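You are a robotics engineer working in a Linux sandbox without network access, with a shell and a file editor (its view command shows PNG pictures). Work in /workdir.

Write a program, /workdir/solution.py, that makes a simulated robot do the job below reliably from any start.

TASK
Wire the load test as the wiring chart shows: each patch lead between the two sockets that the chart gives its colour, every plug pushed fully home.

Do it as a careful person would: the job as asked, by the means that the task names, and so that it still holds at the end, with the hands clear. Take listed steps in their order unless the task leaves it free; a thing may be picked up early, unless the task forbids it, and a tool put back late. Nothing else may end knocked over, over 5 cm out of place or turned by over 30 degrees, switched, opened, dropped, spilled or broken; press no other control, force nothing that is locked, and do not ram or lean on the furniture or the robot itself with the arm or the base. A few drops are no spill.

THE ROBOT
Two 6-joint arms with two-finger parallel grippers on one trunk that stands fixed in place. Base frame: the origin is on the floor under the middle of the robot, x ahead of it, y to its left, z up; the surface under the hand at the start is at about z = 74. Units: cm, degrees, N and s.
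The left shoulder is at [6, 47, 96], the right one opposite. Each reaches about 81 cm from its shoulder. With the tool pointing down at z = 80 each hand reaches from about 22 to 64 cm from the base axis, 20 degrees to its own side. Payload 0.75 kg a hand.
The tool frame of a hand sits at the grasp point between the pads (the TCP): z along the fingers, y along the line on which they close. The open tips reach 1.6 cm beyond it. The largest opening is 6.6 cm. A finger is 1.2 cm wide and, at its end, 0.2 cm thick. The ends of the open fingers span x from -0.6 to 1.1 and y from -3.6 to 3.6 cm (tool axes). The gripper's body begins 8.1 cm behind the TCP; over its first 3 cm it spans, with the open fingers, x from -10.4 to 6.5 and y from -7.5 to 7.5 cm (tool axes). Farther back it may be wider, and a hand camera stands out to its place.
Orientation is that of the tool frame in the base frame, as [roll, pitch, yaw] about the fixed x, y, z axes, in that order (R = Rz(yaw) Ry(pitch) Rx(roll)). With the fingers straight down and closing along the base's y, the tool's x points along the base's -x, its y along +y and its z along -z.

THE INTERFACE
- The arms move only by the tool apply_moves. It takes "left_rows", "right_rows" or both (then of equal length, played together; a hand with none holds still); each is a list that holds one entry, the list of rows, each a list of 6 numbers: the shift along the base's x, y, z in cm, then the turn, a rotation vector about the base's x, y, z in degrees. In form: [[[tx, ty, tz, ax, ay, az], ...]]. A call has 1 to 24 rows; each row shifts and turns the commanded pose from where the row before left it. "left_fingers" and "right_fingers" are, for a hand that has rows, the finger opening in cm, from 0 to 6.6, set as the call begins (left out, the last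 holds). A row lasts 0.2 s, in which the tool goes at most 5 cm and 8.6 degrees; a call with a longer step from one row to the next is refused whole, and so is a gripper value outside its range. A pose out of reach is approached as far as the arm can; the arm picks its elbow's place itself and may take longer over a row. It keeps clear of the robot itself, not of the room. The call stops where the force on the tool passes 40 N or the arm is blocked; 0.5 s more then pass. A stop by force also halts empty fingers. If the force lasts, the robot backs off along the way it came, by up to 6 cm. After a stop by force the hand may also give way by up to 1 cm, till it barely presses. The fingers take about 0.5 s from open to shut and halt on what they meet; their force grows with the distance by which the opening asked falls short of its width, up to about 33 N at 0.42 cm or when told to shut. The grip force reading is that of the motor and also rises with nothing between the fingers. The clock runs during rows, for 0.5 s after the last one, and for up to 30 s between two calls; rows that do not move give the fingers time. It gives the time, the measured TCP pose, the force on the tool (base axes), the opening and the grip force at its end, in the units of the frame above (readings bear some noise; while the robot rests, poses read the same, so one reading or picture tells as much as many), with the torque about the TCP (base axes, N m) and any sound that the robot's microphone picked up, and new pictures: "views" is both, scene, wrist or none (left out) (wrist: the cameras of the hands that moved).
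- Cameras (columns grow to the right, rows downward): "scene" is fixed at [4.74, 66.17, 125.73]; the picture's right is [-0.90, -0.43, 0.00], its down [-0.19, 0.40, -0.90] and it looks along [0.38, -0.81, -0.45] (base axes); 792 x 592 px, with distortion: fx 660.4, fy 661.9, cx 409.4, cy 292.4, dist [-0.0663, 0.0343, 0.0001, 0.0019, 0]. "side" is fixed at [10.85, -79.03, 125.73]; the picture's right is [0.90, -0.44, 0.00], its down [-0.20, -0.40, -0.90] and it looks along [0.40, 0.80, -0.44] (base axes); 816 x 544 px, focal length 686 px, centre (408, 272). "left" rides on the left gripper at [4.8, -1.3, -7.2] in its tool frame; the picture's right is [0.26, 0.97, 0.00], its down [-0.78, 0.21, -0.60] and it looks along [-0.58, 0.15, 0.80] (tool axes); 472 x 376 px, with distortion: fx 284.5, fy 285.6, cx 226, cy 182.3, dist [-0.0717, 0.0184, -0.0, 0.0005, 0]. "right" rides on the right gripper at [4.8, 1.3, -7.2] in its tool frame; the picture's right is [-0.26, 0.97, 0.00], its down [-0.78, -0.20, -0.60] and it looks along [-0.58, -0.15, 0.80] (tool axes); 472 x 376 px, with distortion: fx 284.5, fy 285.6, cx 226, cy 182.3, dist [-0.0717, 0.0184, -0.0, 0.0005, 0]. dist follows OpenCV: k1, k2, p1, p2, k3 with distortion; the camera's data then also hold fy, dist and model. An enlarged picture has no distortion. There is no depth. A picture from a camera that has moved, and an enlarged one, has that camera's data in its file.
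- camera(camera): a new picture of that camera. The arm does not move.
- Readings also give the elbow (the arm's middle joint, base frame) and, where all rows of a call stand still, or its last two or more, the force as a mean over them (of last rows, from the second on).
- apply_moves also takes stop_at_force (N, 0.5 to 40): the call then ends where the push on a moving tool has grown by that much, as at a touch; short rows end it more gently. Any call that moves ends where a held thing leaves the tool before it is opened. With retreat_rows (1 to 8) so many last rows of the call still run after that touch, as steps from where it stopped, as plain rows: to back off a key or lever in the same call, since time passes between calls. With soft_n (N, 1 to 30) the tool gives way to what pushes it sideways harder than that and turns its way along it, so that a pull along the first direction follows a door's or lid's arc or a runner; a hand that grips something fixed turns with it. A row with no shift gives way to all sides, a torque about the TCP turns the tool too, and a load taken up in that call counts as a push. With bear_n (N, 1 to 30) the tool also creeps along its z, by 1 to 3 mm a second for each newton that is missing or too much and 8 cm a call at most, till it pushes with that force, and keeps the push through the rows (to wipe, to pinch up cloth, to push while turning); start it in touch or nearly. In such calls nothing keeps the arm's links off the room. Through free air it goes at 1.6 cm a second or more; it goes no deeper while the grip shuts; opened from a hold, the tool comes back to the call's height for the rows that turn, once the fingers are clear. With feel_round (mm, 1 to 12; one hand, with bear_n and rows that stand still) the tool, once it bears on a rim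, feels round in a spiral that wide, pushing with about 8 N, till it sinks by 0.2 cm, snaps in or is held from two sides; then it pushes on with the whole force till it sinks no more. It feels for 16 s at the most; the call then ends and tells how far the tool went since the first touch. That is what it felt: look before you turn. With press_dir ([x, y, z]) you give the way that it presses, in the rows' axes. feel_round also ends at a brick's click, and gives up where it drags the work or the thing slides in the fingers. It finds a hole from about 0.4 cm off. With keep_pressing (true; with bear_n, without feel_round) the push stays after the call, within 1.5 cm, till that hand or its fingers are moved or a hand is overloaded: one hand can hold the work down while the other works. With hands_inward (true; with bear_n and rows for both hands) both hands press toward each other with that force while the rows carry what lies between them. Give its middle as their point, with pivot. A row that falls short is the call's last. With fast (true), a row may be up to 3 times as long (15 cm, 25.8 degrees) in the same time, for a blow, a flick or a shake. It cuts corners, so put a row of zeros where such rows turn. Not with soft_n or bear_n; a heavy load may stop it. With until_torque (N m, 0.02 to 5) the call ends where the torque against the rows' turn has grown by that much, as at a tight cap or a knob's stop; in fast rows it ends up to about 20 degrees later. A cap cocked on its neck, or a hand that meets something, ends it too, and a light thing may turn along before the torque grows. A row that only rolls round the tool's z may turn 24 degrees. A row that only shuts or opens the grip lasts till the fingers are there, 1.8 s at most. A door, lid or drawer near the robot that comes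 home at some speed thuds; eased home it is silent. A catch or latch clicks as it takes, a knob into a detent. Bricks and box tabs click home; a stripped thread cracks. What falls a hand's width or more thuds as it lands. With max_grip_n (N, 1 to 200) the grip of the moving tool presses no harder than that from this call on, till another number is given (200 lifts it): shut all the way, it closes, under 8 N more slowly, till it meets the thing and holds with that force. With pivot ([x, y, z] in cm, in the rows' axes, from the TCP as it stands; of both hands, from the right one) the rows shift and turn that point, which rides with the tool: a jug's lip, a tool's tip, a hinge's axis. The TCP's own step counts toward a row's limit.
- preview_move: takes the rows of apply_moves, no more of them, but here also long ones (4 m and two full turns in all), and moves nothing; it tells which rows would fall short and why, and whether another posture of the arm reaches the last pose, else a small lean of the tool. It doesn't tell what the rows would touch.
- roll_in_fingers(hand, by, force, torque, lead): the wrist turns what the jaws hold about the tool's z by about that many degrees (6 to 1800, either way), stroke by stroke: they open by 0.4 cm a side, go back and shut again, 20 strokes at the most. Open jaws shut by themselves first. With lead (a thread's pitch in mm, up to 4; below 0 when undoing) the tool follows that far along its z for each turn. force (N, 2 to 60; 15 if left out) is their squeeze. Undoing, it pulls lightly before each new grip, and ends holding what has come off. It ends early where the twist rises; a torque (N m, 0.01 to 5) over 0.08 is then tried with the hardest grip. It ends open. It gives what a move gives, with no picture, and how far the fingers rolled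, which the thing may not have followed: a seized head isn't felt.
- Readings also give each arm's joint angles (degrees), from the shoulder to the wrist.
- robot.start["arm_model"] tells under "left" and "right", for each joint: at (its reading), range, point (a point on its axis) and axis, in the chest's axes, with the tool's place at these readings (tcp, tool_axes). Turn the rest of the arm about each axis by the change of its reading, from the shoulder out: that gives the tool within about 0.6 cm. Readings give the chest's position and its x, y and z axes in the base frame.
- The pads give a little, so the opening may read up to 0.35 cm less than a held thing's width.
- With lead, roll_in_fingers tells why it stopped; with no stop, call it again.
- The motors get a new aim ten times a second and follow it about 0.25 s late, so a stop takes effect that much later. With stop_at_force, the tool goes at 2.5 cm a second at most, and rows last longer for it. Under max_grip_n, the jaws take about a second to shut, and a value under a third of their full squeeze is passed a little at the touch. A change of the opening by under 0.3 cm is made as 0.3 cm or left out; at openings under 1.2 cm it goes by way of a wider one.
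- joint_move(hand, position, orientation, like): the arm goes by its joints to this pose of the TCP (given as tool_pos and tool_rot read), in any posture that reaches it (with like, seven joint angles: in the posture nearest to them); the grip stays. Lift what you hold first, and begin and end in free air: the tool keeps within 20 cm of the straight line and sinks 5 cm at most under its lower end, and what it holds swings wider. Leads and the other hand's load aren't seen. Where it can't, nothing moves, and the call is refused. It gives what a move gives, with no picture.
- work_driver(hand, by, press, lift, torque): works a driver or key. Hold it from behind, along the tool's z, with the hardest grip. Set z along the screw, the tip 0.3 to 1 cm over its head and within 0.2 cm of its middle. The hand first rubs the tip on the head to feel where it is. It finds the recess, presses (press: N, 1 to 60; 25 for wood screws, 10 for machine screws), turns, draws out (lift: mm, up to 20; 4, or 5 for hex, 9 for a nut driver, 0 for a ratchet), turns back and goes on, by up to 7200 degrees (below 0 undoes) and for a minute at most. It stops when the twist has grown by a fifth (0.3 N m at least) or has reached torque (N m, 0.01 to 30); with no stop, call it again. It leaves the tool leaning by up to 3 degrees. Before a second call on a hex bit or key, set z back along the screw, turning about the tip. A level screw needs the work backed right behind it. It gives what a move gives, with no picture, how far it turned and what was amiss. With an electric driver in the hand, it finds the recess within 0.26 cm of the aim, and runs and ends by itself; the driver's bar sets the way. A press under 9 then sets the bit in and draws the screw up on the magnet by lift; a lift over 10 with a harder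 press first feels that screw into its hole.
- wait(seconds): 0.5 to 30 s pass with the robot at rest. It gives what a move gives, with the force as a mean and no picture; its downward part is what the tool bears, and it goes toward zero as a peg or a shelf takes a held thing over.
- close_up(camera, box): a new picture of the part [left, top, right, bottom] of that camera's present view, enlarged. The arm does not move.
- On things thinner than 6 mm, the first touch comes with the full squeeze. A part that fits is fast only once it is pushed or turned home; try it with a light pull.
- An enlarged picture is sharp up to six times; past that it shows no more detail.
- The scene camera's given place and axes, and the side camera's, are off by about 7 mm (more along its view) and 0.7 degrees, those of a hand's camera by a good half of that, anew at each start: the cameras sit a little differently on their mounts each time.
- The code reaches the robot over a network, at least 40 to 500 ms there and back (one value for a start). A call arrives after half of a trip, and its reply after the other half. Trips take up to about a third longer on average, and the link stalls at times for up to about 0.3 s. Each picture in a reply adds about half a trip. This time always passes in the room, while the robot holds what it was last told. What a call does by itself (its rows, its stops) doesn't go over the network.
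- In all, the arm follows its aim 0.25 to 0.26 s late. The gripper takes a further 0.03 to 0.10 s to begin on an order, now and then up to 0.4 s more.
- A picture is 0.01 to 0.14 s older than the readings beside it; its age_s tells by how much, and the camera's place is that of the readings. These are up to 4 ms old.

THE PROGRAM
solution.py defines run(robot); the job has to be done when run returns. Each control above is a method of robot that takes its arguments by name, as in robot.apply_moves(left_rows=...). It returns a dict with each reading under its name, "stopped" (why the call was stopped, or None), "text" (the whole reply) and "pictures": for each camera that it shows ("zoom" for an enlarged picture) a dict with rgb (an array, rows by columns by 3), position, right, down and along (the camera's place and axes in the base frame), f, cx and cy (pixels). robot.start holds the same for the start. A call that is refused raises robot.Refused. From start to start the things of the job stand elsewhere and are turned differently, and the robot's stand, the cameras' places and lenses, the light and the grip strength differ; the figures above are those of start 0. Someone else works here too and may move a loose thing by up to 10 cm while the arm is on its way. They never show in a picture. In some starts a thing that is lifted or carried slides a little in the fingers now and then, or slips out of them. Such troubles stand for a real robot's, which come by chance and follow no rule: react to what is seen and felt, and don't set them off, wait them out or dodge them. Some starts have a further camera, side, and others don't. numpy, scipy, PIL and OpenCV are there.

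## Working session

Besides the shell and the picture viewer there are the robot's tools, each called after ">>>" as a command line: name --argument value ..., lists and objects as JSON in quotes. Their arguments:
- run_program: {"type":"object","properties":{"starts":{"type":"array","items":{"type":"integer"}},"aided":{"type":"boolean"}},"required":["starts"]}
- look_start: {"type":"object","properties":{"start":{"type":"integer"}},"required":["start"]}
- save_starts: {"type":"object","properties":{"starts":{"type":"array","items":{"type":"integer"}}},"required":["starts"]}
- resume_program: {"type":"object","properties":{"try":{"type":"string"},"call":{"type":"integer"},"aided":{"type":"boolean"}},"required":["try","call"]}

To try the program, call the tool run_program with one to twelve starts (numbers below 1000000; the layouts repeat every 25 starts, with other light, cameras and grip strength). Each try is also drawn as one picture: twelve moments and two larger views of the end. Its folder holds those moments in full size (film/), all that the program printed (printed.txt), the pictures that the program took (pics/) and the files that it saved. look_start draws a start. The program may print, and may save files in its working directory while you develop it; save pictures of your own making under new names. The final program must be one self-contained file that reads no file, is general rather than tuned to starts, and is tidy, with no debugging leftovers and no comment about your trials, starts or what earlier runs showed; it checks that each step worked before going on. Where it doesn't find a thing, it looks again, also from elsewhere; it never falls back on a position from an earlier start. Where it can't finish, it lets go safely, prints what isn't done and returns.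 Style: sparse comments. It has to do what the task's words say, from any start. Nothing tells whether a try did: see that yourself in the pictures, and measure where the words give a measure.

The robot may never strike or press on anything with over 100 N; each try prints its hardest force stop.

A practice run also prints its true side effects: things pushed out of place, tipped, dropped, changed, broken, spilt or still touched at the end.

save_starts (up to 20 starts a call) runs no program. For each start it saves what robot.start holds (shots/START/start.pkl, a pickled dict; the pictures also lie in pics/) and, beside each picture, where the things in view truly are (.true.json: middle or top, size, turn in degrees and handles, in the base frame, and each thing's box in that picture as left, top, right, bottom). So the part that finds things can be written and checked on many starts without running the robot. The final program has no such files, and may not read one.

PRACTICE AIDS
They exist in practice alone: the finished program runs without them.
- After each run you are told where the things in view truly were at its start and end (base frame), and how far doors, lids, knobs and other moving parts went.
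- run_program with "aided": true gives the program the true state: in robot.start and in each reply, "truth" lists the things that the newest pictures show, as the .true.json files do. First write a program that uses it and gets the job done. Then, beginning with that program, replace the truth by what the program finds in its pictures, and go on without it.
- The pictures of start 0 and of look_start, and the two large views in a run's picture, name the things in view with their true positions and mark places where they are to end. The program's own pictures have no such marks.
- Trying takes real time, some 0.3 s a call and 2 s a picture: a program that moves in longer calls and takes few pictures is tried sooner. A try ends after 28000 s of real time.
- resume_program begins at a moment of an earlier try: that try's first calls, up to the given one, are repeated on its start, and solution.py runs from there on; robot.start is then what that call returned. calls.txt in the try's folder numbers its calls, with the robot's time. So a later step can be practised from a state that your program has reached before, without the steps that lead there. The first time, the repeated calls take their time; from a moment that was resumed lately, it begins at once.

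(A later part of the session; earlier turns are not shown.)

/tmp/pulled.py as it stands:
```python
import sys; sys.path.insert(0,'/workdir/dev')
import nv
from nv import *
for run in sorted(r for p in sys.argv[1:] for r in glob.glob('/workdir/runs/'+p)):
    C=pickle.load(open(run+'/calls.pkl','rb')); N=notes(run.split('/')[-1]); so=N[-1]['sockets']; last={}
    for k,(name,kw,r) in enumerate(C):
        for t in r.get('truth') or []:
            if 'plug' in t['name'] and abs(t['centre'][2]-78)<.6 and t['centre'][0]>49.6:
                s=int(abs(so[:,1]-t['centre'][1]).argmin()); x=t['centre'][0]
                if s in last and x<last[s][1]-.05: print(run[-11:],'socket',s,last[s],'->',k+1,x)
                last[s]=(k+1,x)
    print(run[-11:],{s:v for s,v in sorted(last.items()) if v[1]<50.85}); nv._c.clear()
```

```bash
cd /workdir; python3 dev/sm.py '024_start123' '024_start219' '024_start124' '024_start120' '024_start122' '024_start103'| cut -c1-200; python3 /tmp/pulled.py '024_start123' | grep -v "51.0) -> [0-9]* 50.9"; grep -n "INSPECT" runs/024_start123/log.txt | cut -c1-80; grep -h "force" runs/024_*/log.txt | cut -c1-170
```

```text
== 024_start103 clean 10
73 yel(0.9 40,28,6) s4 l 25,0,0,0 way0.8/0.0S !!other leads lie too near yellow D2.6(26,27>26,16)
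107 yel(0.8 40,21,-41) s4 l 20,0,0,0 way1.3/-1.0S !!other leads lie too near yellow D2.5(34,33>29,24)
142 bla(0.8 38,2,-26) s3 l 25,0,0,0 !!black is not where it was
240 blu(0.8 44,-18,20) s9 r 25,0,0,0 way0.5/0.0S !!other leads lie too near blue D2.7(28,-20>26,-9)
== 024_start120 clean 10
199 blu(0.8 41,-14,-30) s6 r 25,0,0,15 way0.4/0.0S !!other leads lie too near blue D2.6(28,-6>25,4)
233 blu(0.8 38,-5,46) s6 r 25,0,0,15 way0.8/3.0S a>-0.6 !!plug sits badly in fingers
== 024_start122 clean 10
220 blu(0.9 46,-19,18) s6 r 25,0,0,0 way0.4/0.0S !!other leads lie too near blue D2.5(33,-25>30,-15)
== 024_start123 clean 8
36 gre(0.8 42,-1,54) s7 r 25,0,0,0 !!something is in way of green D1.4(34,-17>28,-18) D1.8(33,-16>28,-19)
121 red(1.0 37,10,-11) s0 l 25,0,0,0 way0.6/-2.0S a a a P24-
147 I0:0.23,0.90 P24-
161 I0:0.18,0.90 P24-
175 I0:0.21,0.90
272 blu(0.8 48,-15,-15) s9 r 25,0,0,0 way1.1/-0.5S !!other leads lie too near blue D2.6(35,-15>29,-6)
286 blu(0.9 48,-15,-21) s9 r 25,0,0,0 way1.4/-0.5S !!other leads lie too near blue D1.3(35,-18>31,-22) D1.3(35,-18>31,-22) D1.3(34,-18>37,-28) D2.0(34,-16>28,-10)
303 blu(0.9 35,-20,-102) s9 r 25,0,0,0 a a P20+ I0:0.20,0.89 I2:0.18,0.90 I7:0.00,0.89
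340 I2:0.18,0.91 P20-
353 I7:0.00,0.89 P24-
371 I0:0.18,0.90 I1:0.09,0.88
386 I1:0.13,0.89 P24-
402 I1:0.17,0.89 P24-
417 I1:0.23,0.89 I0:0.20,0.90 I1:0.31,0.88
430 I1:0.20,0.89 I0:0.22,0.90 I1:0.15,0.88
== 024_start124 clean 10
156 gre(0.9 44,5,35) s8 r 25,5,0,0 way0.9/-3.0S !!other leads lie too near green D2.8(28,1>25,-10)
191 yel(0.7 46,20,-22) s4 l 25,0,0,0 way0.6/-2.5S !!other leads lie too near yellow D2.5(33,27>30,16)
== 024_start219 clean 10
111 yel(0.9 38,18,51) s1 l 25,0,0,0 !!yellow is not where it was
148 yel(0.7 41,-3,-102) s4 r 15,10,12,0 !!something is in way of yellow D1.6(40,-3>29,-0) D1.6(40,-3>29,-0) D1.6(40,-3>29,-0) D1.6(40,-3>29,-0) I1:0.00,0.91
187 yel(0.7 42,6,-11) s4 r 25,10,0,0 w0.70 w0.73 !!yellow is not in fingers
202 yel(0.8 34,2,-158) sNone l 0,0,180,0 w0.29 w0.26 !!yellow is not in fingers
214 yel(0.7 42,7,-25) s4 r 25,10,24,0 w0.70 w0.70 !!yellow is not in fingers
229 bla(0.8 38,-21,-17) s3 r 25,0,0,0 way2.3/-2.0S !!other leads lie too near black D2.6(25,-18>25,-7)
332 yel(0.7 34,1,-161) sNone l 0,0,180,0 w0.29 w0.26 !!yellow is not in fingers
343 yel(0.8 43,5,-37) s4 r 25,10,24,0 ah13 ah11>1.4 ah12 ah10>1.4 ah12>1.5 ah11 ah11>1.7 !!plug sits badly in fingers
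373 yel(0.6 38,-6,-87) s4 r 15,5,0,0 way0.6/2.5 w0.91 w0.99 a54 a60>-1.3 !!plug sits badly in fingers
390 yel(0.8 35,-9,-59) s4 r 25,0,0,0 way2.8/-4.0 !!other leads lie too near yellow D1.7(34,-6>28,4) D1.7(34,-6>28,4) I1:0.09,0.91
405 I1:0.06,0.91 P24-
423 yel(0.9 36,-8,-66) s4 r 25,0,0,0 way1.7/-4.0 w0.31 w0.26 !!yellow is not in fingers
436 yel(0.7 36,-7,-76) s4 r 25,5,0,0 way0.7/1.5 a>-0.7 !!plug sits badly in fingers
451 yel(0.8 37,-8,-49) s4 r 25,0,0,0 a>-0.3 a>-0.4 !!plug sits badly in fingers
467 yel(0.7 35,-8,-81) s4 r 25,0,0,0 way1.1/2.0 a a a a a a58 a65 !!pin cannot be lined up
494 yel(0.7 35,-7,-55) s4 r 25,0,0,0 way0.6/2.0 a>-0.7 !!plug sits badly in fingers
24_start123 socket 0 (149, 50.7) -> 150 50.6
24_start123 socket 0 (158, 50.8) -> 159 50.7
24_start123 socket 0 (172, 50.8) -> 173 50.7
24_start123 socket 2 (197, 50.8) -> 198 50.6
24_start123 {0: (445, 50.7)}
76:54 INSPECT  socket=8 gap=-0.09 clear=0.88
210:149 INSPECT  socket=0 gap=0.23 clear=0.90
226:163 INSPECT  socket=0 gap=0.18 clear=0.90
242:177 INSPECT  socket=0 gap=0.21 clear=0.90
398:284 INSPECT  socket=6 gap=-0.10 clear=0.89
428:302 INSPECT  socket=6 gap=-0.11 clear=0.89
468:331 INSPECT  socket=0 gap=0.20 clear=0.89
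469:331 INSPECT  socket=1 gap=-0.44 clear=0.89
471:333 INSPECT  socket=2 gap=0.18 clear=0.90
472:333 INSPECT  socket=3 gap=-0.21 clear=0.71
475:336 INSPECT  socket=4 gap=-0.06 clear=0.89
476:336 INSPECT  socket=5 gap=-0.24 clear=0.70
478:338 INSPECT  socket=6 gap=-0.08 clear=0.89
479:338 INSPECT  socket=7 gap=0.00 clear=0.89
481:340 INSPECT  socket=8 gap=-0.05 clear=0.88
482:340 INSPECT  socket=9 gap=-0.09 clear=0.89
486:343 INSPECT  socket=2 gap=0.18 clear=0.91
501:356 INSPECT  socket=7 gap=0.00 clear=0.89
518:371 INSPECT  socket=2 gap=-0.08 clear=0.90
522:374 INSPECT  socket=7 gap=-0.08 clear=0.88
525:377 INSPECT  socket=0 gap=0.18 clear=0.90
526:377 INSPECT  socket=1 gap=0.09 clear=0.88
528:379 INSPECT  socket=2 gap=-0.06 clear=0.89
529:379 INSPECT  socket=3 gap=-0.19 clear=0.69
532:382 INSPECT  socket=4 gap=-0.06 clear=0.89
533:382 INSPECT  socket=5 gap=-0.17 clear=0.71
535:384 INSPECT  socket=6 gap=-0.08 clear=0.89
536:384 INSPECT  socket=7 gap=-0.10 clear=0.88
538:386 INSPECT  socket=8 gap=-0.01 clear=0.88
539:386 INSPECT  socket=9 gap=-0.09 clear=0.89
543:389 INSPECT  socket=1 gap=0.13 clear=0.89
560:404 INSPECT  socket=1 gap=0.17 clear=0.89
577:419 INSPECT  socket=1 gap=0.23 clear=0.89
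579:421 INSPECT  socket=0 gap=0.20 clear=0.90
580:421 INSPECT  socket=1 gap=0.31 clear=0.88
582:423 INSPECT  socket=2 gap=-0.08 clear=0.89
583:423 INSPECT  socket=3 gap=-0.24 clear=0.69
586:426 INSPECT  socket=4 gap=-0.05 clear=0.89
587:426 INSPECT  socket=5 gap=-0.22 clear=0.71
589:428 INSPECT  socket=6 gap=-0.08 clear=0.89
590:428 INSPECT  socket=7 gap=-0.10 clear=0.88
592:430 INSPECT  socket=8 gap=-0.03 clear=0.88
593:430 INSPECT  socket=9 gap=-0.11 clear=0.89
597:433 INSPECT  socket=1 gap=0.20 clear=0.89
599:435 INSPECT  socket=0 gap=0.22 clear=0.90
600:435 INSPECT  socket=1 gap=0.15 clear=0.88
602:437 INSPECT  socket=2 gap=-0.08 clear=0.89
603:437 INSPECT  socket=3 gap=-0.24 clear=0.70
606:440 INSPECT  socket=4 gap=-0.08 clear=0.89
607:440 INSPECT  socket=5 gap=-0.22 clear=0.70
609:442 INSPECT  socket=6 gap=-0.08 clear=0.89
610:442 INSPECT  socket=7 gap=-0.09 clear=0.88
612:444 INSPECT  socket=8 gap=-0.03 clear=0.88
613:444 INSPECT  socket=9 gap=-0.09 clear=0.89
   19 r [37.13, 0.66, 75.94] [171.0, 25.9, 143.8] F [-1.5, -3.3, 0.8] w 2.58 q4,5 -30 62 row 13 (right hand): the force on the tool changed by as mu t 67.3 
   20 r [37.16, 0.63, 75.95] [170.9, 26.0, 143.7] F [-3.2, -6.2, 0.8] w 2.58 q4,5 -31 62 row 6 (right hand): the force on the tool changed by as muc t 69.0 
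   44 r [39.88, 3.89, 75.8] [178.6, 25.6, -120.8] F [-0.6, -0.6, 0.2] w 2.58 q4,5 5 32 row 18 (right hand): the force on the tool changed by as mu t 133.9 
   59 l [37.57, 20.94, 75.84] [178.3, 24.6, 169.8] F [0.7, -0.8, 0.8] w 2.62 q4,5 -55 19 row 14 (left hand): the force on the tool changed by as muc t 175.2 
   60 l [37.68, 20.94, 75.82] [178.3, 25.1, 169.6] F [-0.5, 0.6, 0.1] w 2.58 q4,5 -57 19 row 5 (left hand): the force on the tool changed by as much t 176.8 
   82 l [39.2, 23.24, 76.05] [179.4, 27.8, -109.1] F [-0.9, 0.3, 0.7] w 2.58 q4,5 -27 61 row 15 (left hand): the force on the tool changed by as muc t 235.1 
   107 l [37.75, 4.84, 76.13] [-176.0, 23.6, -120.9] F [-2.4, 5.7, 0.9] w 2.58 q4,5 -23 73 row 13 (left hand): the force on the tool changed by as muc t 297.3 
   129 l [45.87, -1.95, 75.65] [178.8, 23.6, 139.9] F [0.2, 0.4, 1.1] w 2.58 q4,5 -9 41 row 13 (left hand): the force on the tool changed by as muc t 350.7 
   160 l [49.24, 11.87, 77.04] [178.9, 26.5, -170.2] F [1.5, -0.5, 0.3] w 2.21 q4,5 -32 45 row 10 (left hand): the force on the tool changed by as muc t 427.4 
   161 l [49.36, 11.54, 76.55] [179.7, 27.2, -170.2] F [0.1, 0.0, 0.1] w 2.24 q4,5 -33 44 row 12 (left hand): the force on the tool changed by as muc t 430.3 
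   162 l [49.42, 11.23, 75.93] [-179.9, 27.7, -170.3] F [0.2, -0.5, 0.8] w 2.24 q4,5 -34 43 row 12 (left hand): the force on the tool changed by as muc t 433.4 
   176 r [35.3, 2.86, 76.74] [-179.6, 25.1, 177.2] F [-2.8, -3.9, 0.6] w 2.28 q4,5 -28 57 row 10 (right hand): the force on the tool changed by as mu t 468.1 
   177 r [35.37, 3.06, 75.74] [179.7, 25.3, 177.1] F [0.5, 1.5, 1.9] w 2.31 q4,5 -28 55 row 14 (right hand): the force on the tool changed by as mu t 471.5 
   201 l [46.63, 1.76, 78.5] [-176.0, 26.7, -174.8] F [-2.8, 3.3, 4.9] w 2.62 q4,5 -27 50 row 4 (left hand): the force on the tool changed by as much t 530.4 
   202 l [46.62, 1.75, 78.55] [-176.0, 26.7, -174.6] F [-4.2, 3.7, 4.4] w 2.62 q4,5 -27 50 row 10 (left hand): the force on the tool changed by as muc t 532.9 
   203 l [46.62, 1.74, 78.56] [-176.0, 26.7, -174.6] F [-2.4, 2.8, 4.5] w 2.62 q4,5 -27 50 row 10 (left hand): the force on the tool changed by as muc t 535.5 
   208 l [30.16, -0.5, 75.52] [178.7, 3.1, -111.1] F [-1.2, 4.8, -0.2] w 2.01 q4,5 -1 66 row 6 (left hand): the force on the tool changed by as much t 547.8 
   218 r [40.57, -20.42, 75.83] [-179.4, 24.5, -164.9] F [0.1, 0.5, 0.5] w 2.41 q4,5 -46 16 row 12 (right hand): the force on the tool changed by as mu t 570.5 
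   241 r [42.23, -23.97, 75.87] [-178.4, 25.5, 132.5] F [-0.9, -1.1, 0.2] w 2.45 q4,5 -34 49 row 13 (right hand): the force on the tool changed by as mu t 627.5 
   264 l [39.66, 6.47, 75.74] [178.3, 24.6, 156.9] F [-0.2, -0.8, 1.0] w 2.58 q4,5 -30 29 row 13 (left hand): the force on the tool changed by as muc t 683.8 
   287 l [38.55, -3.05, 75.6] [-179.8, 23.2, 121.1] F [-0.1, 1.1, 0.8] w 2.55 q4,5 2 33 row 15 (left hand): the force on the tool changed by as muc t 738.2 
   17 r [41.76, -7.0, 75.75] [-179.0, 22.6, -169.2] F [0.8, -0.7, 0.7] w 2.59 q4,5 -27 37 row 12 (right hand): the force on the tool changed by as mu t 59.7 
   18 r [41.8, -6.91, 75.72] [-179.2, 22.7, -169.4] F [-1.0, -2.7, 1.1] w 2.61 q4,5 -27 36 row 7 (right hand): the force on the tool changed by as muc t 61.6 
   40 r [41.24, -2.77, 75.88] [175.9, 23.2, -120.5] F [-0.8, -1.5, 1.8] w 2.53 q4,5 16 30 row 14 (right hand): the force on the tool changed by as mu t 113.5 
   66 l [43.17, 22.57, 75.73] [-176.2, 17.1, 153.3] F [0.1, -0.2, 0.3] w 2.59 q4,5 6 19 row 13 (left hand): the force on the tool changed by as muc t 180.4 
   67 l [43.16, 22.57, 75.73] [-176.2, 17.1, 153.3] F [-0.1, 0.5, 1.1] w 2.59 q4,5 6 19 row 4 (left hand): the force on the tool changed by as much t 181.9 
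   89 l [48.34, 14.83, 75.55] [-179.4, 21.7, -174.8] F [1.6, -2.0, 1.6] w 2.55 q4,5 -26 37 row 15 (left hand): the force on the tool changed by as muc t 233.2 
   110 l [44.37, 10.68, 75.54] [178.7, 22.5, -152.3] F [0.7, 0.6, 0.6] w 2.62 q4,5 -27 55 row 14 (left hand): the force on the tool changed by as muc t 285.1 
   133 l [48.7, 5.76, 75.53] [-178.6, 20.7, 173.7] F [-1.7, 2.0, 1.3] w 2.62 q4,5 -17 44 row 13 (left hand): the force on the tool changed by as muc t 340.9 
   155 r [43.43, -12.39, 75.71] [179.4, 22.5, -155.8] F [-0.7, 0.1, 0.0] w 2.59 q4,5 -19 23 row 13 (right hand): the force on the tool changed by as mu t 393.4 
   183 r [44.95, -12.75, 75.82] [-176.5, 24.4, 135.3] F [-3.0, -4.1, 1.1] w 2.59 q4,5 -26 67 row 14 (right hand): the force on the tool changed by as mu t 464.9 
   220 r [27.37, -16.55, 75.77] [-177.1, 1.4, 107.9] F [0.3, -1.0, 1.7] w 1.99 q4,5 1 41 row 13 (right hand): the force on the tool changed by as mu t 550.2 
   230 r [41.52, -26.69, 75.8] [-179.5, 23.5, -173.0] F [1.4, 1.8, 2.4] w 2.55 q4,5 -50 14 row 13 (right hand): the force on the tool changed by as mu t 573.5 
   253 r [32.26, -27.95, 75.75] [176.3, -0.9, -102.3] F [0.8, 1.2, 3.2] w 1.95 q4,5 3 35 row 14 (right hand): the force on the tool changed by as mu t 626.9 
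   265 r [34.02, -13.57, 76.08] [176.1, 24.6, -102.9] F [0.0, 0.4, 0.6] w 2.56 q4,5 48 23 row 13 (right hand): the force on the tool changed by as mu t 652.1 
   18 l [38.89, 22.86, 75.83] [178.8, 24.1, -178.4] F [3.3, -2.5, -1.3] w 2.6 q4,5 -51 23 row 10 (left hand): the force on the tool changed by as muc t 66.0 
   19 l [38.9, 22.88, 75.82] [178.8, 24.2, -177.9] F [-1.4, 0.4, 2.8] w 2.58 q4,5 -51 23 row 6 (left hand): the force on the tool changed by as much t 67.8 
   43 l [39.2, 17.46, 75.78] [-176.5, 23.2, 125.0] F [0.4, -0.8, -0.5] w 2.55 q4,5 38 16 row 12 (left hand): the force on the tool changed by as muc t 131.0 
   66 l [48.13, 8.55, 76.73] [-177.1, 25.0, -144.5] F [-3.6, 3.8, 0.4] w 2.6 q4,5 -28 61 row 4 (left hand): the force on the tool changed by as much t 187.9 
   67 l [48.28, 8.32, 75.76] [-176.1, 25.0, -144.2] F [1.6, -1.9, 0.4] w 2.6 q4,5 -28 59 row 14 (left hand): the force on the tool changed by as muc t 191.5 
   77 l [25.24, 27.76, 75.63] [178.9, -2.4, 174.2] F [0.0, -0.5, 4.6] w 2.0 q4,5 1 28 row 14 (left hand): the force on the tool changed by as muc t 217.9 
   87 l [34.53, 31.35, 75.99] [177.4, 25.4, -133.4] F [0.3, 0.5, 1.6] w 2.62 q4,5 -42 39 row 10 (left hand): the force on the tool changed by as muc t 243.1 
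   111 l [33.27, 34.17, 75.63] [177.9, 0.7, -96.0] F [-1.2, -0.3, 2.3] w 2.0 q4,5 0 31 row 14 (left hand): the force on the tool changed by as muc t 307.3 
   115 l [29.77, 26.69, 75.63] [178.5, 1.8, -85.4] F [2.4, 9.2, 14.4] w 1.03 q4,5 0 32 row 6 (left hand): the force on the tool passed its limit a t 314.3 
   123 l [34.27, 21.26, 75.98] [-175.8, 24.6, 109.7] F [0.1, -1.0, -0.8] w 2.6 q4,5 61 20 row 13 (left hand): the force on the tool changed by as muc t 338.0 
   148 r [39.23, 6.07, 76.11] [172.7, 24.8, -164.1] F [1.6, 1.6, -0.9] w 2.6 q4,5 -18 41 row 9 (right hand): the force on the tool changed by as muc t 406.0 
   149 r [39.23, 6.08, 76.11] [172.7, 24.8, -164.1] F [-1.8, -1.7, 0.0] w 2.6 q4,5 -18 41 row 6 (right hand): the force on the tool changed by as muc t 407.9 
   175 r [42.1, 6.93, 76.07] [177.2, 26.8, -125.2] F [-3.5, -4.3, 0.9] w 2.61 q4,5 4 38 row 16 (right hand): the force on the tool changed by as mu t 480.8 
   197 l [34.7, -4.31, 75.58] [-176.6, 21.7, 121.9] F [-2.3, 3.8, 0.8] w 2.6 q4,5 5 34 row 14 (left hand): the force on the tool changed by as muc t 542.7 
   219 l [31.51, -3.27, 75.85] [-174.0, 24.5, 81.0] F [-0.8, 0.9, 0.9] w 2.6 q4,5 30 45 row 15 (left hand): the force on the tool changed by as muc t 601.1 
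   245 r [28.03, -19.1, 75.58] [178.0, 1.0, -141.8] F [-0.3, 0.7, 1.0] w 2.01 q4,5 3 32 row 15 (right hand): the force on the tool changed by as mu t 673.8 
   255 r [39.76, -17.16, 75.65] [177.6, 24.2, 160.5] F [-0.7, -1.2, 1.8] w 2.6 q4,5 -40 35 row 14 (right hand): the force on the tool changed by as mu t 697.7 
   277 r [42.05, -7.97, 75.99] [176.6, 26.2, -157.0] F [0.9, 0.0, -0.7] w 2.2 q4,5 -24 21 row 16 (right hand): the force on the tool changed by as mu t 753.6 
   19 r [38.54, 5.87, 76.02] [176.3, 25.5, -157.0] F [1.1, 4.6, 1.8] w 2.6 q4,5 -19 41 row 14 (right hand): the force on the tool changed by as mu t 67.4 
   43 r [36.56, 7.92, 75.65] [179.8, 22.9, -106.5] F [-1.5, -2.3, 0.7] w 2.46 q4,5 8 41 row 13 (right hand): the force on the tool changed by as mu t 131.8 
   66 l [34.51, 24.94, 76.02] [-176.8, 16.8, 165.7] F [0.5, 0.6, 0.8] w 2.6 q4,5 -21 11 row 17 (left hand): the force on the tool changed by as muc t 189.4 
   67 l [34.54, 24.93, 76.02] [-176.8, 16.8, 165.7] F [-0.3, 0.3, 0.9] w 2.6 q4,5 -21 11 row 4 (left hand): the force on the tool changed by as much t 190.7 
   88 l [35.83, 25.34, 75.63] [-178.5, 24.0, -100.3] F [-1.5, 0.4, 0.2] w 2.58 q4,5 -24 54 row 14 (left hand): the force on the tool changed by as muc t 244.8 
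< truncated lines 164-200 >
...8, 25.2, -120.7] F [-3.1, -2.9, -0.6] w 2.57 q4,5 8 30 row 7 (right hand): the force on the tool changed by as muc t 251.3 
   89 r [41.37, 0.23, 75.92] [178.7, 26.1, -120.9] F [1.9, 3.1, -0.5] w 2.59 q4,5 9 28 row 19 (right hand): the force on the tool changed by as mu t 256.0 
   111 l [33.48, 17.99, 76.02] [-179.7, 17.2, 138.0] F [0.1, -1.5, 1.1] w 2.59 q4,5 -4 14 row 17 (left hand): the force on the tool changed by as muc t 315.3 
   133 l [36.34, 20.64, 75.76] [179.3, 25.0, -122.2] F [-0.5, -0.5, 0.4] w 2.59 q4,5 -28 54 row 13 (left hand): the force on the tool changed by as muc t 379.7 
   154 l [39.98, -7.75, 76.98] [-169.8, 26.3, -170.2] F [3.7, -6.4, -1.0] w 2.59 q4,5 -26 57 row 7 (left hand): the force on the tool changed by as much t 433.1 
   155 l [40.05, -7.85, 77.05] [-169.6, 26.4, -169.9] F [-2.3, 5.6, -1.0] w 2.59 q4,5 -26 57 row 8 (left hand): the force on the tool changed by as much t 435.5 
   156 l [39.96, -7.73, 76.28] [-169.8, 26.3, -170.1] F [-3.1, 5.7, 0.1] w 2.59 q4,5 -26 57 row 9 (left hand): the force on the tool changed by as much t 438.2 
   181 r [41.19, -10.7, 75.85] [178.1, 26.8, 122.7] F [0.2, 0.8, 1.4] w 2.57 q4,5 -27 69 row 16 (right hand): the force on the tool changed by as mu t 505.8 
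   202 r [36.43, -27.17, 75.82] [-179.9, 24.8, 172.9] F [2.4, -0.2, -0.8] w 2.61 q4,5 -64 20 row 13 (right hand): the force on the tool changed by as mu t 562.4 
   224 r [33.2, -25.26, 75.54] [-179.6, 0.1, -119.2] F [-0.8, -0.4, 2.8] w 2.03 q4,5 0 33 row 15 (right hand): the force on the tool changed by as mu t 618.9 
   228 r [32.34, -17.35, 75.5] [-178.8, -1.8, -93.0] F [2.9, 4.4, 1.8] w 1.01 q4,5 -3 40 row 6 (right hand): the force on the tool passed its limit  t 626.1 
   236 r [36.41, -12.91, 75.82] [-179.1, 24.7, -112.6] F [0.6, 1.2, -1.8] w 2.56 q4,5 36 14 row 13 (right hand): the force on the tool changed by as mu t 647.3 
   17 r [41.83, -2.41, 75.91] [177.3, 25.9, 178.0] F [-0.4, 0.7, 2.2] w 2.57 q4,5 -30 44 row 14 (right hand): the force on the tool changed by as mu t 63.2 
   18 r [41.87, -2.37, 75.91] [177.0, 26.0, 177.7] F [-1.7, -1.7, 1.0] w 2.61 q4,5 -30 44 row 6 (right hand): the force on the tool changed by as muc t 65.2 
   39 r [41.56, -0.69, 76.68] [177.9, 25.3, -127.9] F [-0.4, -0.1, -0.2] w 2.6 q4,5 4 28 row 8 (right hand): the force on the tool changed by as muc t 116.2 
   40 r [41.62, -0.64, 76.73] [177.9, 25.6, -127.9] F [-1.8, -1.4, 1.0] w 2.6 q4,5 4 28 row 6 (right hand): the force on the tool changed by as muc t 118.1 
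   46 r [33.19, -15.44, 75.55] [178.4, 0.7, 108.9] F [0.7, 0.0, -0.3] w 2.04 q4,5 -2 40 row 13 (right hand): the force on the tool changed by as mu t 134.1 
   59 r [30.31, -8.14, 75.82] [-178.5, 25.3, -90.6] F [0.9, 1.3, 0.1] w 2.41 q4,5 45 19 row 15 (right hand): the force on the tool changed by as mu t 164.9 
   81 l [43.6, 19.45, 75.86] [178.0, 25.1, -179.6] F [-1.6, 0.7, 1.8] w 2.6 q4,5 -42 28 row 12 (left hand): the force on the tool changed by as muc t 221.3 
   82 l [43.6, 19.45, 75.86] [177.9, 25.1, -179.5] F [-0.5, 1.0, 1.2] w 2.6 q4,5 -42 28 row 4 (left hand): the force on the tool changed by as much t 222.9 
   103 l [42.2, 20.48, 75.92] [178.1, 26.7, -128.4] F [1.2, -1.3, 0.7] w 2.6 q4,5 -31 57 row 15 (left hand): the force on the tool changed by as muc t 280.2 
   124 l [35.39, 10.56, 75.86] [178.0, 25.1, 165.3] F [1.0, -1.7, -0.2] w 2.58 q4,5 -42 28 row 13 (left hand): the force on the tool changed by as muc t 332.2 
   181 l [38.17, 7.47, 75.78] [-179.7, 23.9, 111.2] F [-2.2, 1.9, -0.5] w 2.59 q4,5 24 22 row 11 (left hand): the force on the tool changed by as muc t 481.5 
   204 l [36.59, -11.43, 76.34] [-170.9, 25.7, 170.5] F [3.7, -9.4, -2.1] w 2.6 q4,5 -20 52 row 11 (left hand): the force on the tool changed by as muc t 540.9 
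   205 l [36.53, -11.26, 76.19] [-171.4, 25.5, 170.4] F [-1.8, 5.1, -0.6] w 2.6 q4,5 -20 53 row 8 (left hand): the force on the tool changed by as much t 543.1 
   228 r [37.85, -10.26, 76.42] [178.2, 25.8, 118.0] F [0.8, 3.6, -0.6] w 2.6 q4,5 -24 70 row 8 (right hand): the force on the tool changed by as muc t 607.0 
   229 r [37.98, -10.1, 75.63] [177.5, 25.5, 117.5] F [-0.9, -0.6, 0.2] w 2.6 q4,5 -24 69 row 14 (right hand): the force on the tool changed by as mu t 610.5 
   253 r [47.24, -9.58, 75.93] [177.1, 26.0, 171.4] F [1.7, 1.1, 0.9] w 2.43 q4,5 -32 40 row 13 (right hand): the force on the tool changed by as mu t 674.0 
   276 r [34.4, -15.0, 75.53] [179.6, 1.0, -142.0] F [0.0, -0.1, 1.0] w 2.01 q4,5 0 42 row 13 (right hand): the force on the tool changed by as mu t 733.9 
   293 r [33.35, -15.51, 75.8] [180.0, 0.6, -111.4] F [-0.2, -0.6, 3.6] w 2.02 q4,5 0 41 row 10 (right hand): the force on the tool changed by as mu t 774.5 
   294 r [33.43, -15.39, 75.54] [-179.9, 1.0, -111.4] F [0.0, 0.5, 0.4] w 2.01 q4,5 0 41 row 8 (right hand): the force on the tool changed by as muc t 776.8 
   307 r [34.81, -19.25, 75.52] [177.7, 23.7, 79.8] F [0.9, 0.5, 0.7] w 2.6 q4,5 -14 67 row 14 (right hand): the force on the tool changed by as mu t 807.7 
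   365 r [50.27, -13.92, 78.86] [178.3, 16.7, 178.1] F [0.8, 1.0, 2.8] w 1.04 q4,5 -13 45 row 8 (right hand): the force on the tool passed its limit  t 941.9 
   18 l [37.0, 20.54, 75.8] [179.7, 23.6, -169.7] F [-0.8, 0.0, 1.3] w 2.59 q4,5 -45 29 row 11 (left hand): the force on the tool changed by as muc t 70.8 
   19 l [37.02, 20.54, 75.8] [179.5, 23.3, -169.9] F [-1.2, -0.3, 0.4] w 2.62 q4,5 -44 29 row 5 (left hand): the force on the tool changed by as much t 72.7 
   44 l [39.55, 16.27, 76.22] [-172.4, 25.2, 131.3] F [1.6, -2.1, 2.1] w 2.59 q4,5 47 17 row 13 (left hand): the force on the tool changed by as muc t 144.6 
   67 l [38.48, 0.49, 75.81] [-178.8, 23.9, -178.1] F [2.4, -5.2, -0.8] w 2.59 q4,5 -28 48 row 13 (left hand): the force on the tool changed by as muc t 207.7 
   92 l [38.47, -1.47, 76.6] [-177.4, 23.3, 137.7] F [-0.1, 0.4, -1.3] w 2.55 q4,5 -6 31 row 5 (left hand): the force on the tool changed by as much t 281.5 
   93 l [38.51, -1.6, 75.98] [-177.3, 23.6, 137.6] F [-2.3, 1.6, 1.2] w 2.55 q4,5 -6 30 row 12 (left hand): the force on the tool changed by as muc t 284.8 
   115 r [45.79, -9.87, 75.89] [178.2, 23.5, -178.6] F [-0.4, -0.7, 0.9] w 2.42 q4,5 -27 35 row 14 (right hand): the force on the tool changed by as mu t 347.2 
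   116 r [45.87, -9.78, 75.86] [177.8, 23.8, -178.7] F [-0.5, -0.2, 1.6] w 2.38 q4,5 -28 35 row 8 (right hand): the force on the tool changed by as muc t 349.9 
   139 r [46.0, -4.82, 75.97] [177.1, 24.4, -159.0] F [-1.7, -2.1, 0.8] w 2.2 q4,5 -16 31 row 17 (right hand): the force on the tool changed by as mu t 413.3 
   160 r [27.82, 0.02, 76.05] [-177.9, -1.0, 136.5] F [-1.1, -2.0, 0.4] w 1.99 q4,5 1 61 row 5 (right hand): the force on the tool changed by as muc t 469.2 
   170 l [37.48, 28.91, 75.79] [-179.5, 24.5, -169.1] F [0.1, 1.3, 1.4] w 2.59 q4,5 -64 20 row 16 (left hand): the force on the tool changed by as muc t 495.1 
   195 l [32.59, 27.67, 75.77] [-177.6, 0.0, 122.1] F [-0.3, 0.3, 0.3] w 1.96 q4,5 4 32 row 14 (left hand): the force on the tool changed by as muc t 566.1 
   199 l [31.95, 21.57, 75.71] [-178.3, -1.5, 100.8] F [1.4, -1.0, 3.3] w 0.91 q4,5 0 38 row 4 (left hand): the force on the tool passed its limit a t 573.9 
   207 l [42.4, 17.91, 76.03] [-177.9, 20.1, 147.7] F [0.6, -0.5, 0.3] w 2.59 q4,5 0 18 row 11 (left hand): the force on the tool changed by as muc t 595.3 
   230 r [38.57, -2.53, 76.21] [175.4, 22.9, -124.7] F [-1.5, -1.8, -0.8] w 2.45 q4,5 13 27 row 10 (right hand): the force on the tool changed by as mu t 661.8 
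   252 r [36.25, 2.77, 76.43] [174.2, 25.4, -103.9] F [-1.6, -1.2, -0.1] w 2.45 q4,5 25 36 row 13 (right hand): the force on the tool changed by as mu t 722.0 
   22 l [42.59, 6.35, 75.82] [-178.0, 24.5, 164.3] F [-0.5, 0.6, -0.5] w 2.6 q4,5 -26 30 row 15 (left hand): the force on the tool changed by as muc t 70.6 
   23 l [42.7, 6.17, 75.86] [-177.6, 25.0, 164.5] F [1.7, -1.2, -0.6] w 2.6 q4,5 -26 29 row 7 (left hand): the force on the tool changed by as much t 72.5 
   44 l [44.3, 0.57, 76.77] [-177.7, 24.1, 149.9] F [0.9, -1.4, -0.3] w 2.6 q4,5 -11 35 row 4 (left hand): the force on the tool changed by as much t 120.4 
   45 l [44.28, 0.61, 76.71] [-177.9, 24.1, 149.9] F [3.0, -4.4, -0.6] w 2.6 q4,5 -12 35 row 3 (left hand): the force on the tool changed by as much t 121.5 
   46 l [44.41, 0.49, 75.92] [-177.8, 24.8, 149.8] F [-1.6, 1.6, 0.1] w 2.57 q4,5 -12 34 row 15 (left hand): the force on the tool changed by as muc t 125.0 
   66 r [44.11, -16.86, 76.04] [177.1, 25.6, -151.4] F [-1.0, 0.5, 2.3] w 2.63 q4,5 -7 12 row 14 (right hand): the force on the tool changed by as mu t 173.9 
   67 r [44.12, -16.88, 76.05] [177.0, 25.4, -151.3] F [-1.6, 0.0, 0.7] w 2.6 q4,5 -6 12 row 6 (right hand): the force on the tool changed by as muc t 175.6 
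   92 r [43.27, -13.27, 76.12] [176.9, 26.5, -115.2] F [-2.3, -0.2, -0.3] w 2.42 q4,5 39 24 row 15 (right hand): the force on the tool changed by as mu t 237.1 
   116 l [36.65, 15.46, 75.53] [179.1, 24.1, -107.8] F [0.8, -1.6, 1.1] w 2.63 q4,5 -20 67 row 14 (left hand): the force on the tool changed by as muc t 297.5 
   138 l [40.18, 12.62, 76.94] [-176.8, 23.3, -86.0] F [1.2, -1.6, -0.7] w 2.6 q4,5 -15 80 row 3 (left hand): the force on the tool changed by as much t 351.6 
   139 l [40.13, 12.59, 76.89] [-176.8, 23.4, -86.1] F [-1.8, 3.3, 0.6] w 2.6 q4,5 -15 80 row 6 (left hand): the force on the tool changed by as much t 353.4 
   140 l [40.1, 12.62, 75.67] [-176.9, 23.6, -86.2] F [-2.7, 4.7, 1.1] w 2.6 q4,5 -16 79 row 13 (left hand): the force on the tool changed by as muc t 356.6 
   152 r [41.25, -2.87, 77.09] [169.6, 15.0, 83.6] F [4.7, 6.9, -0.7] w 2.57 q4,5 -16 86 row 3 (right hand): the force on the tool changed by as muc t 390.0 
   153 r [41.17, -2.92, 77.2] [169.8, 15.2, 83.5] F [-1.6, -2.9, 1.4] w 2.57 q4,5 -15 86 row 4 (right hand): the force on the tool changed by as muc t 391.4 
   154 r [41.15, -2.98, 77.29] [169.9, 15.4, 83.3] F [-6.4, -9.9, 0.2] w 2.57 q4,5 -15 87 row 2 (right hand): the force on the tool changed by as muc t 392.4 
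   164 r [39.98, -3.37, 76.14] [-179.7, 0.3, 97.1] F [0.9, 1.8, 0.2] w 1.98 q4,5 0 66 row 5 (right hand): the force on the tool changed by as muc t 417.2 
   165 r [40.02, -3.34, 76.13] [-179.8, 0.2, 97.1] F [-2.7, -3.8, 1.1] w 1.98 q4,5 0 66 row 9 (right hand): the force on the tool changed by as muc t 419.6 
   180 l [42.7, 3.47, 76.17] [-177.2, 26.2, 103.4] F [-1.5, 0.2, -0.2] w 2.6 q4,5 28 35 row 11 (left hand): the force on the tool changed by as muc t 452.7 
   191 r [43.17, 5.35, 77.02] [167.8, 23.4, 159.2] F [2.8, 3.6, -0.8] w 2.6 q4,5 -24 59 row 4 (right hand): the force on the tool changed by as muc t 482.0 
   192 r [43.17, 5.38, 76.48] [167.6, 23.3, 159.0] F [-5.8, -9.0, 0.4] w 2.6 q4,5 -24 59 row 12 (right hand): the force on the tool changed by as mu t 485.0 
   193 r [43.33, 5.74, 76.23] [166.4, 23.6, 158.8] F [4.4, 10.4, 2.6] w 2.65 q4,5 -24 57 row 14 (right hand): the force on the tool changed by as mu t 488.4 
   205 l [33.74, 1.35, 75.59] [-178.5, -1.3, -155.9] F [-0.7, 1.5, 0.0] w 2.6 q4,5 1 59 row 15 (left hand): the force on the tool changed by as muc t 516.6 
   218 r [42.9, 5.97, 76.22] [167.0, 24.1, 171.1] F [2.9, 6.6, 0.5] w 2.63 q4,5 -22 49 row 13 (right hand): the force on the tool changed by as mu t 546.1 
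   233 r [25.51, -17.87, 75.71] [178.8, 0.0, 156.7] F [-0.4, -1.9, 3.9] w 1.95 q4,5 0 32 row 13 (right hand): the force on the tool changed by as mu t 586.9 
   242 r [38.71, -33.64, 75.8] [177.5, 23.7, 173.4] F [2.5, 0.5, 0.5] w 2.6 q4,5 -81 11 row 13 (right hand): the force on the tool changed by as mu t 607.0 
   264 r [39.65, -37.59, 75.68] [178.4, 24.1, 113.6] F [-0.9, -1.1, 1.7] w 2.42 q4,5 -41 38 row 14 (right hand): the force on the tool changed by as mu t 659.0 
   287 r [34.28, -15.22, 75.77] [178.4, 24.2, 126.3] F [-1.0, -1.7, 0.1] w 2.6 q4,5 -28 55 row 13 (right hand): the force on the tool changed by as mu t 714.8 
   310 r [32.67, -18.97, 75.72] [179.3, 24.4, 91.1] F [0.7, 2.7, -0.2] w 2.52 q4,5 -16 64 row 14 (right hand): the force on the tool changed by as mu t 772.5 
   335 l [33.89, 1.3, 75.62] [-178.0, -1.4, -159.5] F [-0.5, 2.0, 0.2] w 2.6 q4,5 2 58 row 14 (left hand): the force on the tool changed by as muc t 834.0 
   347 r [42.0, 5.78, 77.18] [167.4, 23.7, 159.5] F [1.1, 0.5, -1.4] w 2.55 q4,5 -25 58 row 4 (right hand): the force on the tool changed by as muc t 858.8 
   348 r [41.95, 5.78, 76.17] [167.2, 23.7, 159.4] F [-4.7, -7.4, 0.9] w 2.55 q4,5 -25 57 row 13 (right hand): the force on the tool changed by as mu t 861.9 
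   369 r [39.21, -6.27, 84.67] [171.6, 26.1, 176.5] F [5.5, 7.6, -5.9] w 3.15 q4,5 -29 39 row 7 (right hand): the force on the tool passed its limit  t 922.0 
   376 r [38.49, -7.79, 75.91] [174.2, 13.7, 92.7] F [1.0, 1.0, 0.4] w 2.6 q4,5 -13 68 row 14 (right hand): the force on the tool changed by as mu t 943.0 
   395 r [33.85, -6.14, 76.13] [-179.8, 0.4, 117.2] F [-0.6, -1.0, 1.7] w 2.03 q4,5 0 55 row 7 (right hand): the force on the tool changed by as muc t 992.2 
   396 r [33.81, -6.11, 76.09] [-179.7, 0.4, 117.1] F [-0.7, -0.4, 1.8] w 2.03 q4,5 0 55 row 7 (right hand): the force on the tool changed by as muc t 994.2 
   427 r [34.01, -4.11, 75.81] [179.0, 24.6, 108.4] F [1.1, 3.7, 0.8] w 2.55 q4,5 -17 84 row 14 (right hand): the force on the tool changed by as mu t 1069.0 
   439 r [36.38, -8.16, 76.96] [173.8, 24.3, 93.9] F [1.3, 1.2, -0.9] w 2.57 q4,5 -18 80 row 4 (right hand): the force on the tool changed by as muc t 1094.7 
   440 r [36.37, -8.19, 76.78] [173.8, 24.4, 93.7] F [-1.7, -3.6, -0.6] w 2.57 q4,5 -19 80 row 7 (right hand): the force on the tool changed by as muc t 1096.8 
   441 r [36.42, -8.07, 75.91] [173.5, 24.1, 93.7] F [0.0, -1.0, -0.1] w 2.57 q4,5 -19 78 row 14 (right hand): the force on the tool changed by as mu t 1100.1 
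   454 r [37.31, -8.84, 77.06] [178.6, 24.4, 128.8] F [0.2, 0.8, -0.3] w 2.42 q4,5 -25 66 row 5 (right hand): the force on the tool changed by as muc t 1133.4 
   455 r [37.33, -8.81, 75.78] [178.4, 24.5, 128.6] F [-1.8, -2.2, 1.6] w 2.42 q4,5 -25 65 row 15 (right hand): the force on the tool changed by as mu t 1136.9 
   470 r [35.65, -9.35, 76.66] [179.4, 24.8, 92.8] F [-2.2, -3.8, 0.6] w 2.29 q4,5 -14 83 row 7 (right hand): the force on the tool changed by as muc t 1178.1 
   471 r [35.69, -9.24, 75.81] [179.2, 24.6, 92.8] F [-0.4, -2.2, -0.4] w 2.29 q4,5 -14 81 row 13 (right hand): the force on the tool changed by as mu t 1181.3 
   497 r [36.52, -8.53, 75.78] [178.3, 24.0, 122.3] F [0.0, 0.5, 0.4] w 2.6 q4,5 -23 68 row 14 (right hand): the force on the tool changed by as mu t 1262.2 
   511 r [37.77, -9.07, 75.82] [178.1, 24.1, 144.4] F [1.3, 0.5, -0.3] w 2.55 q4,5 -29 55 row 15 (right hand): the force on the tool changed by as mu t 1297.5 
```

```bash
cd /workdir; python3 dev/nv.py 024_start123 inspect 5 360
```

```text
(no output)
```

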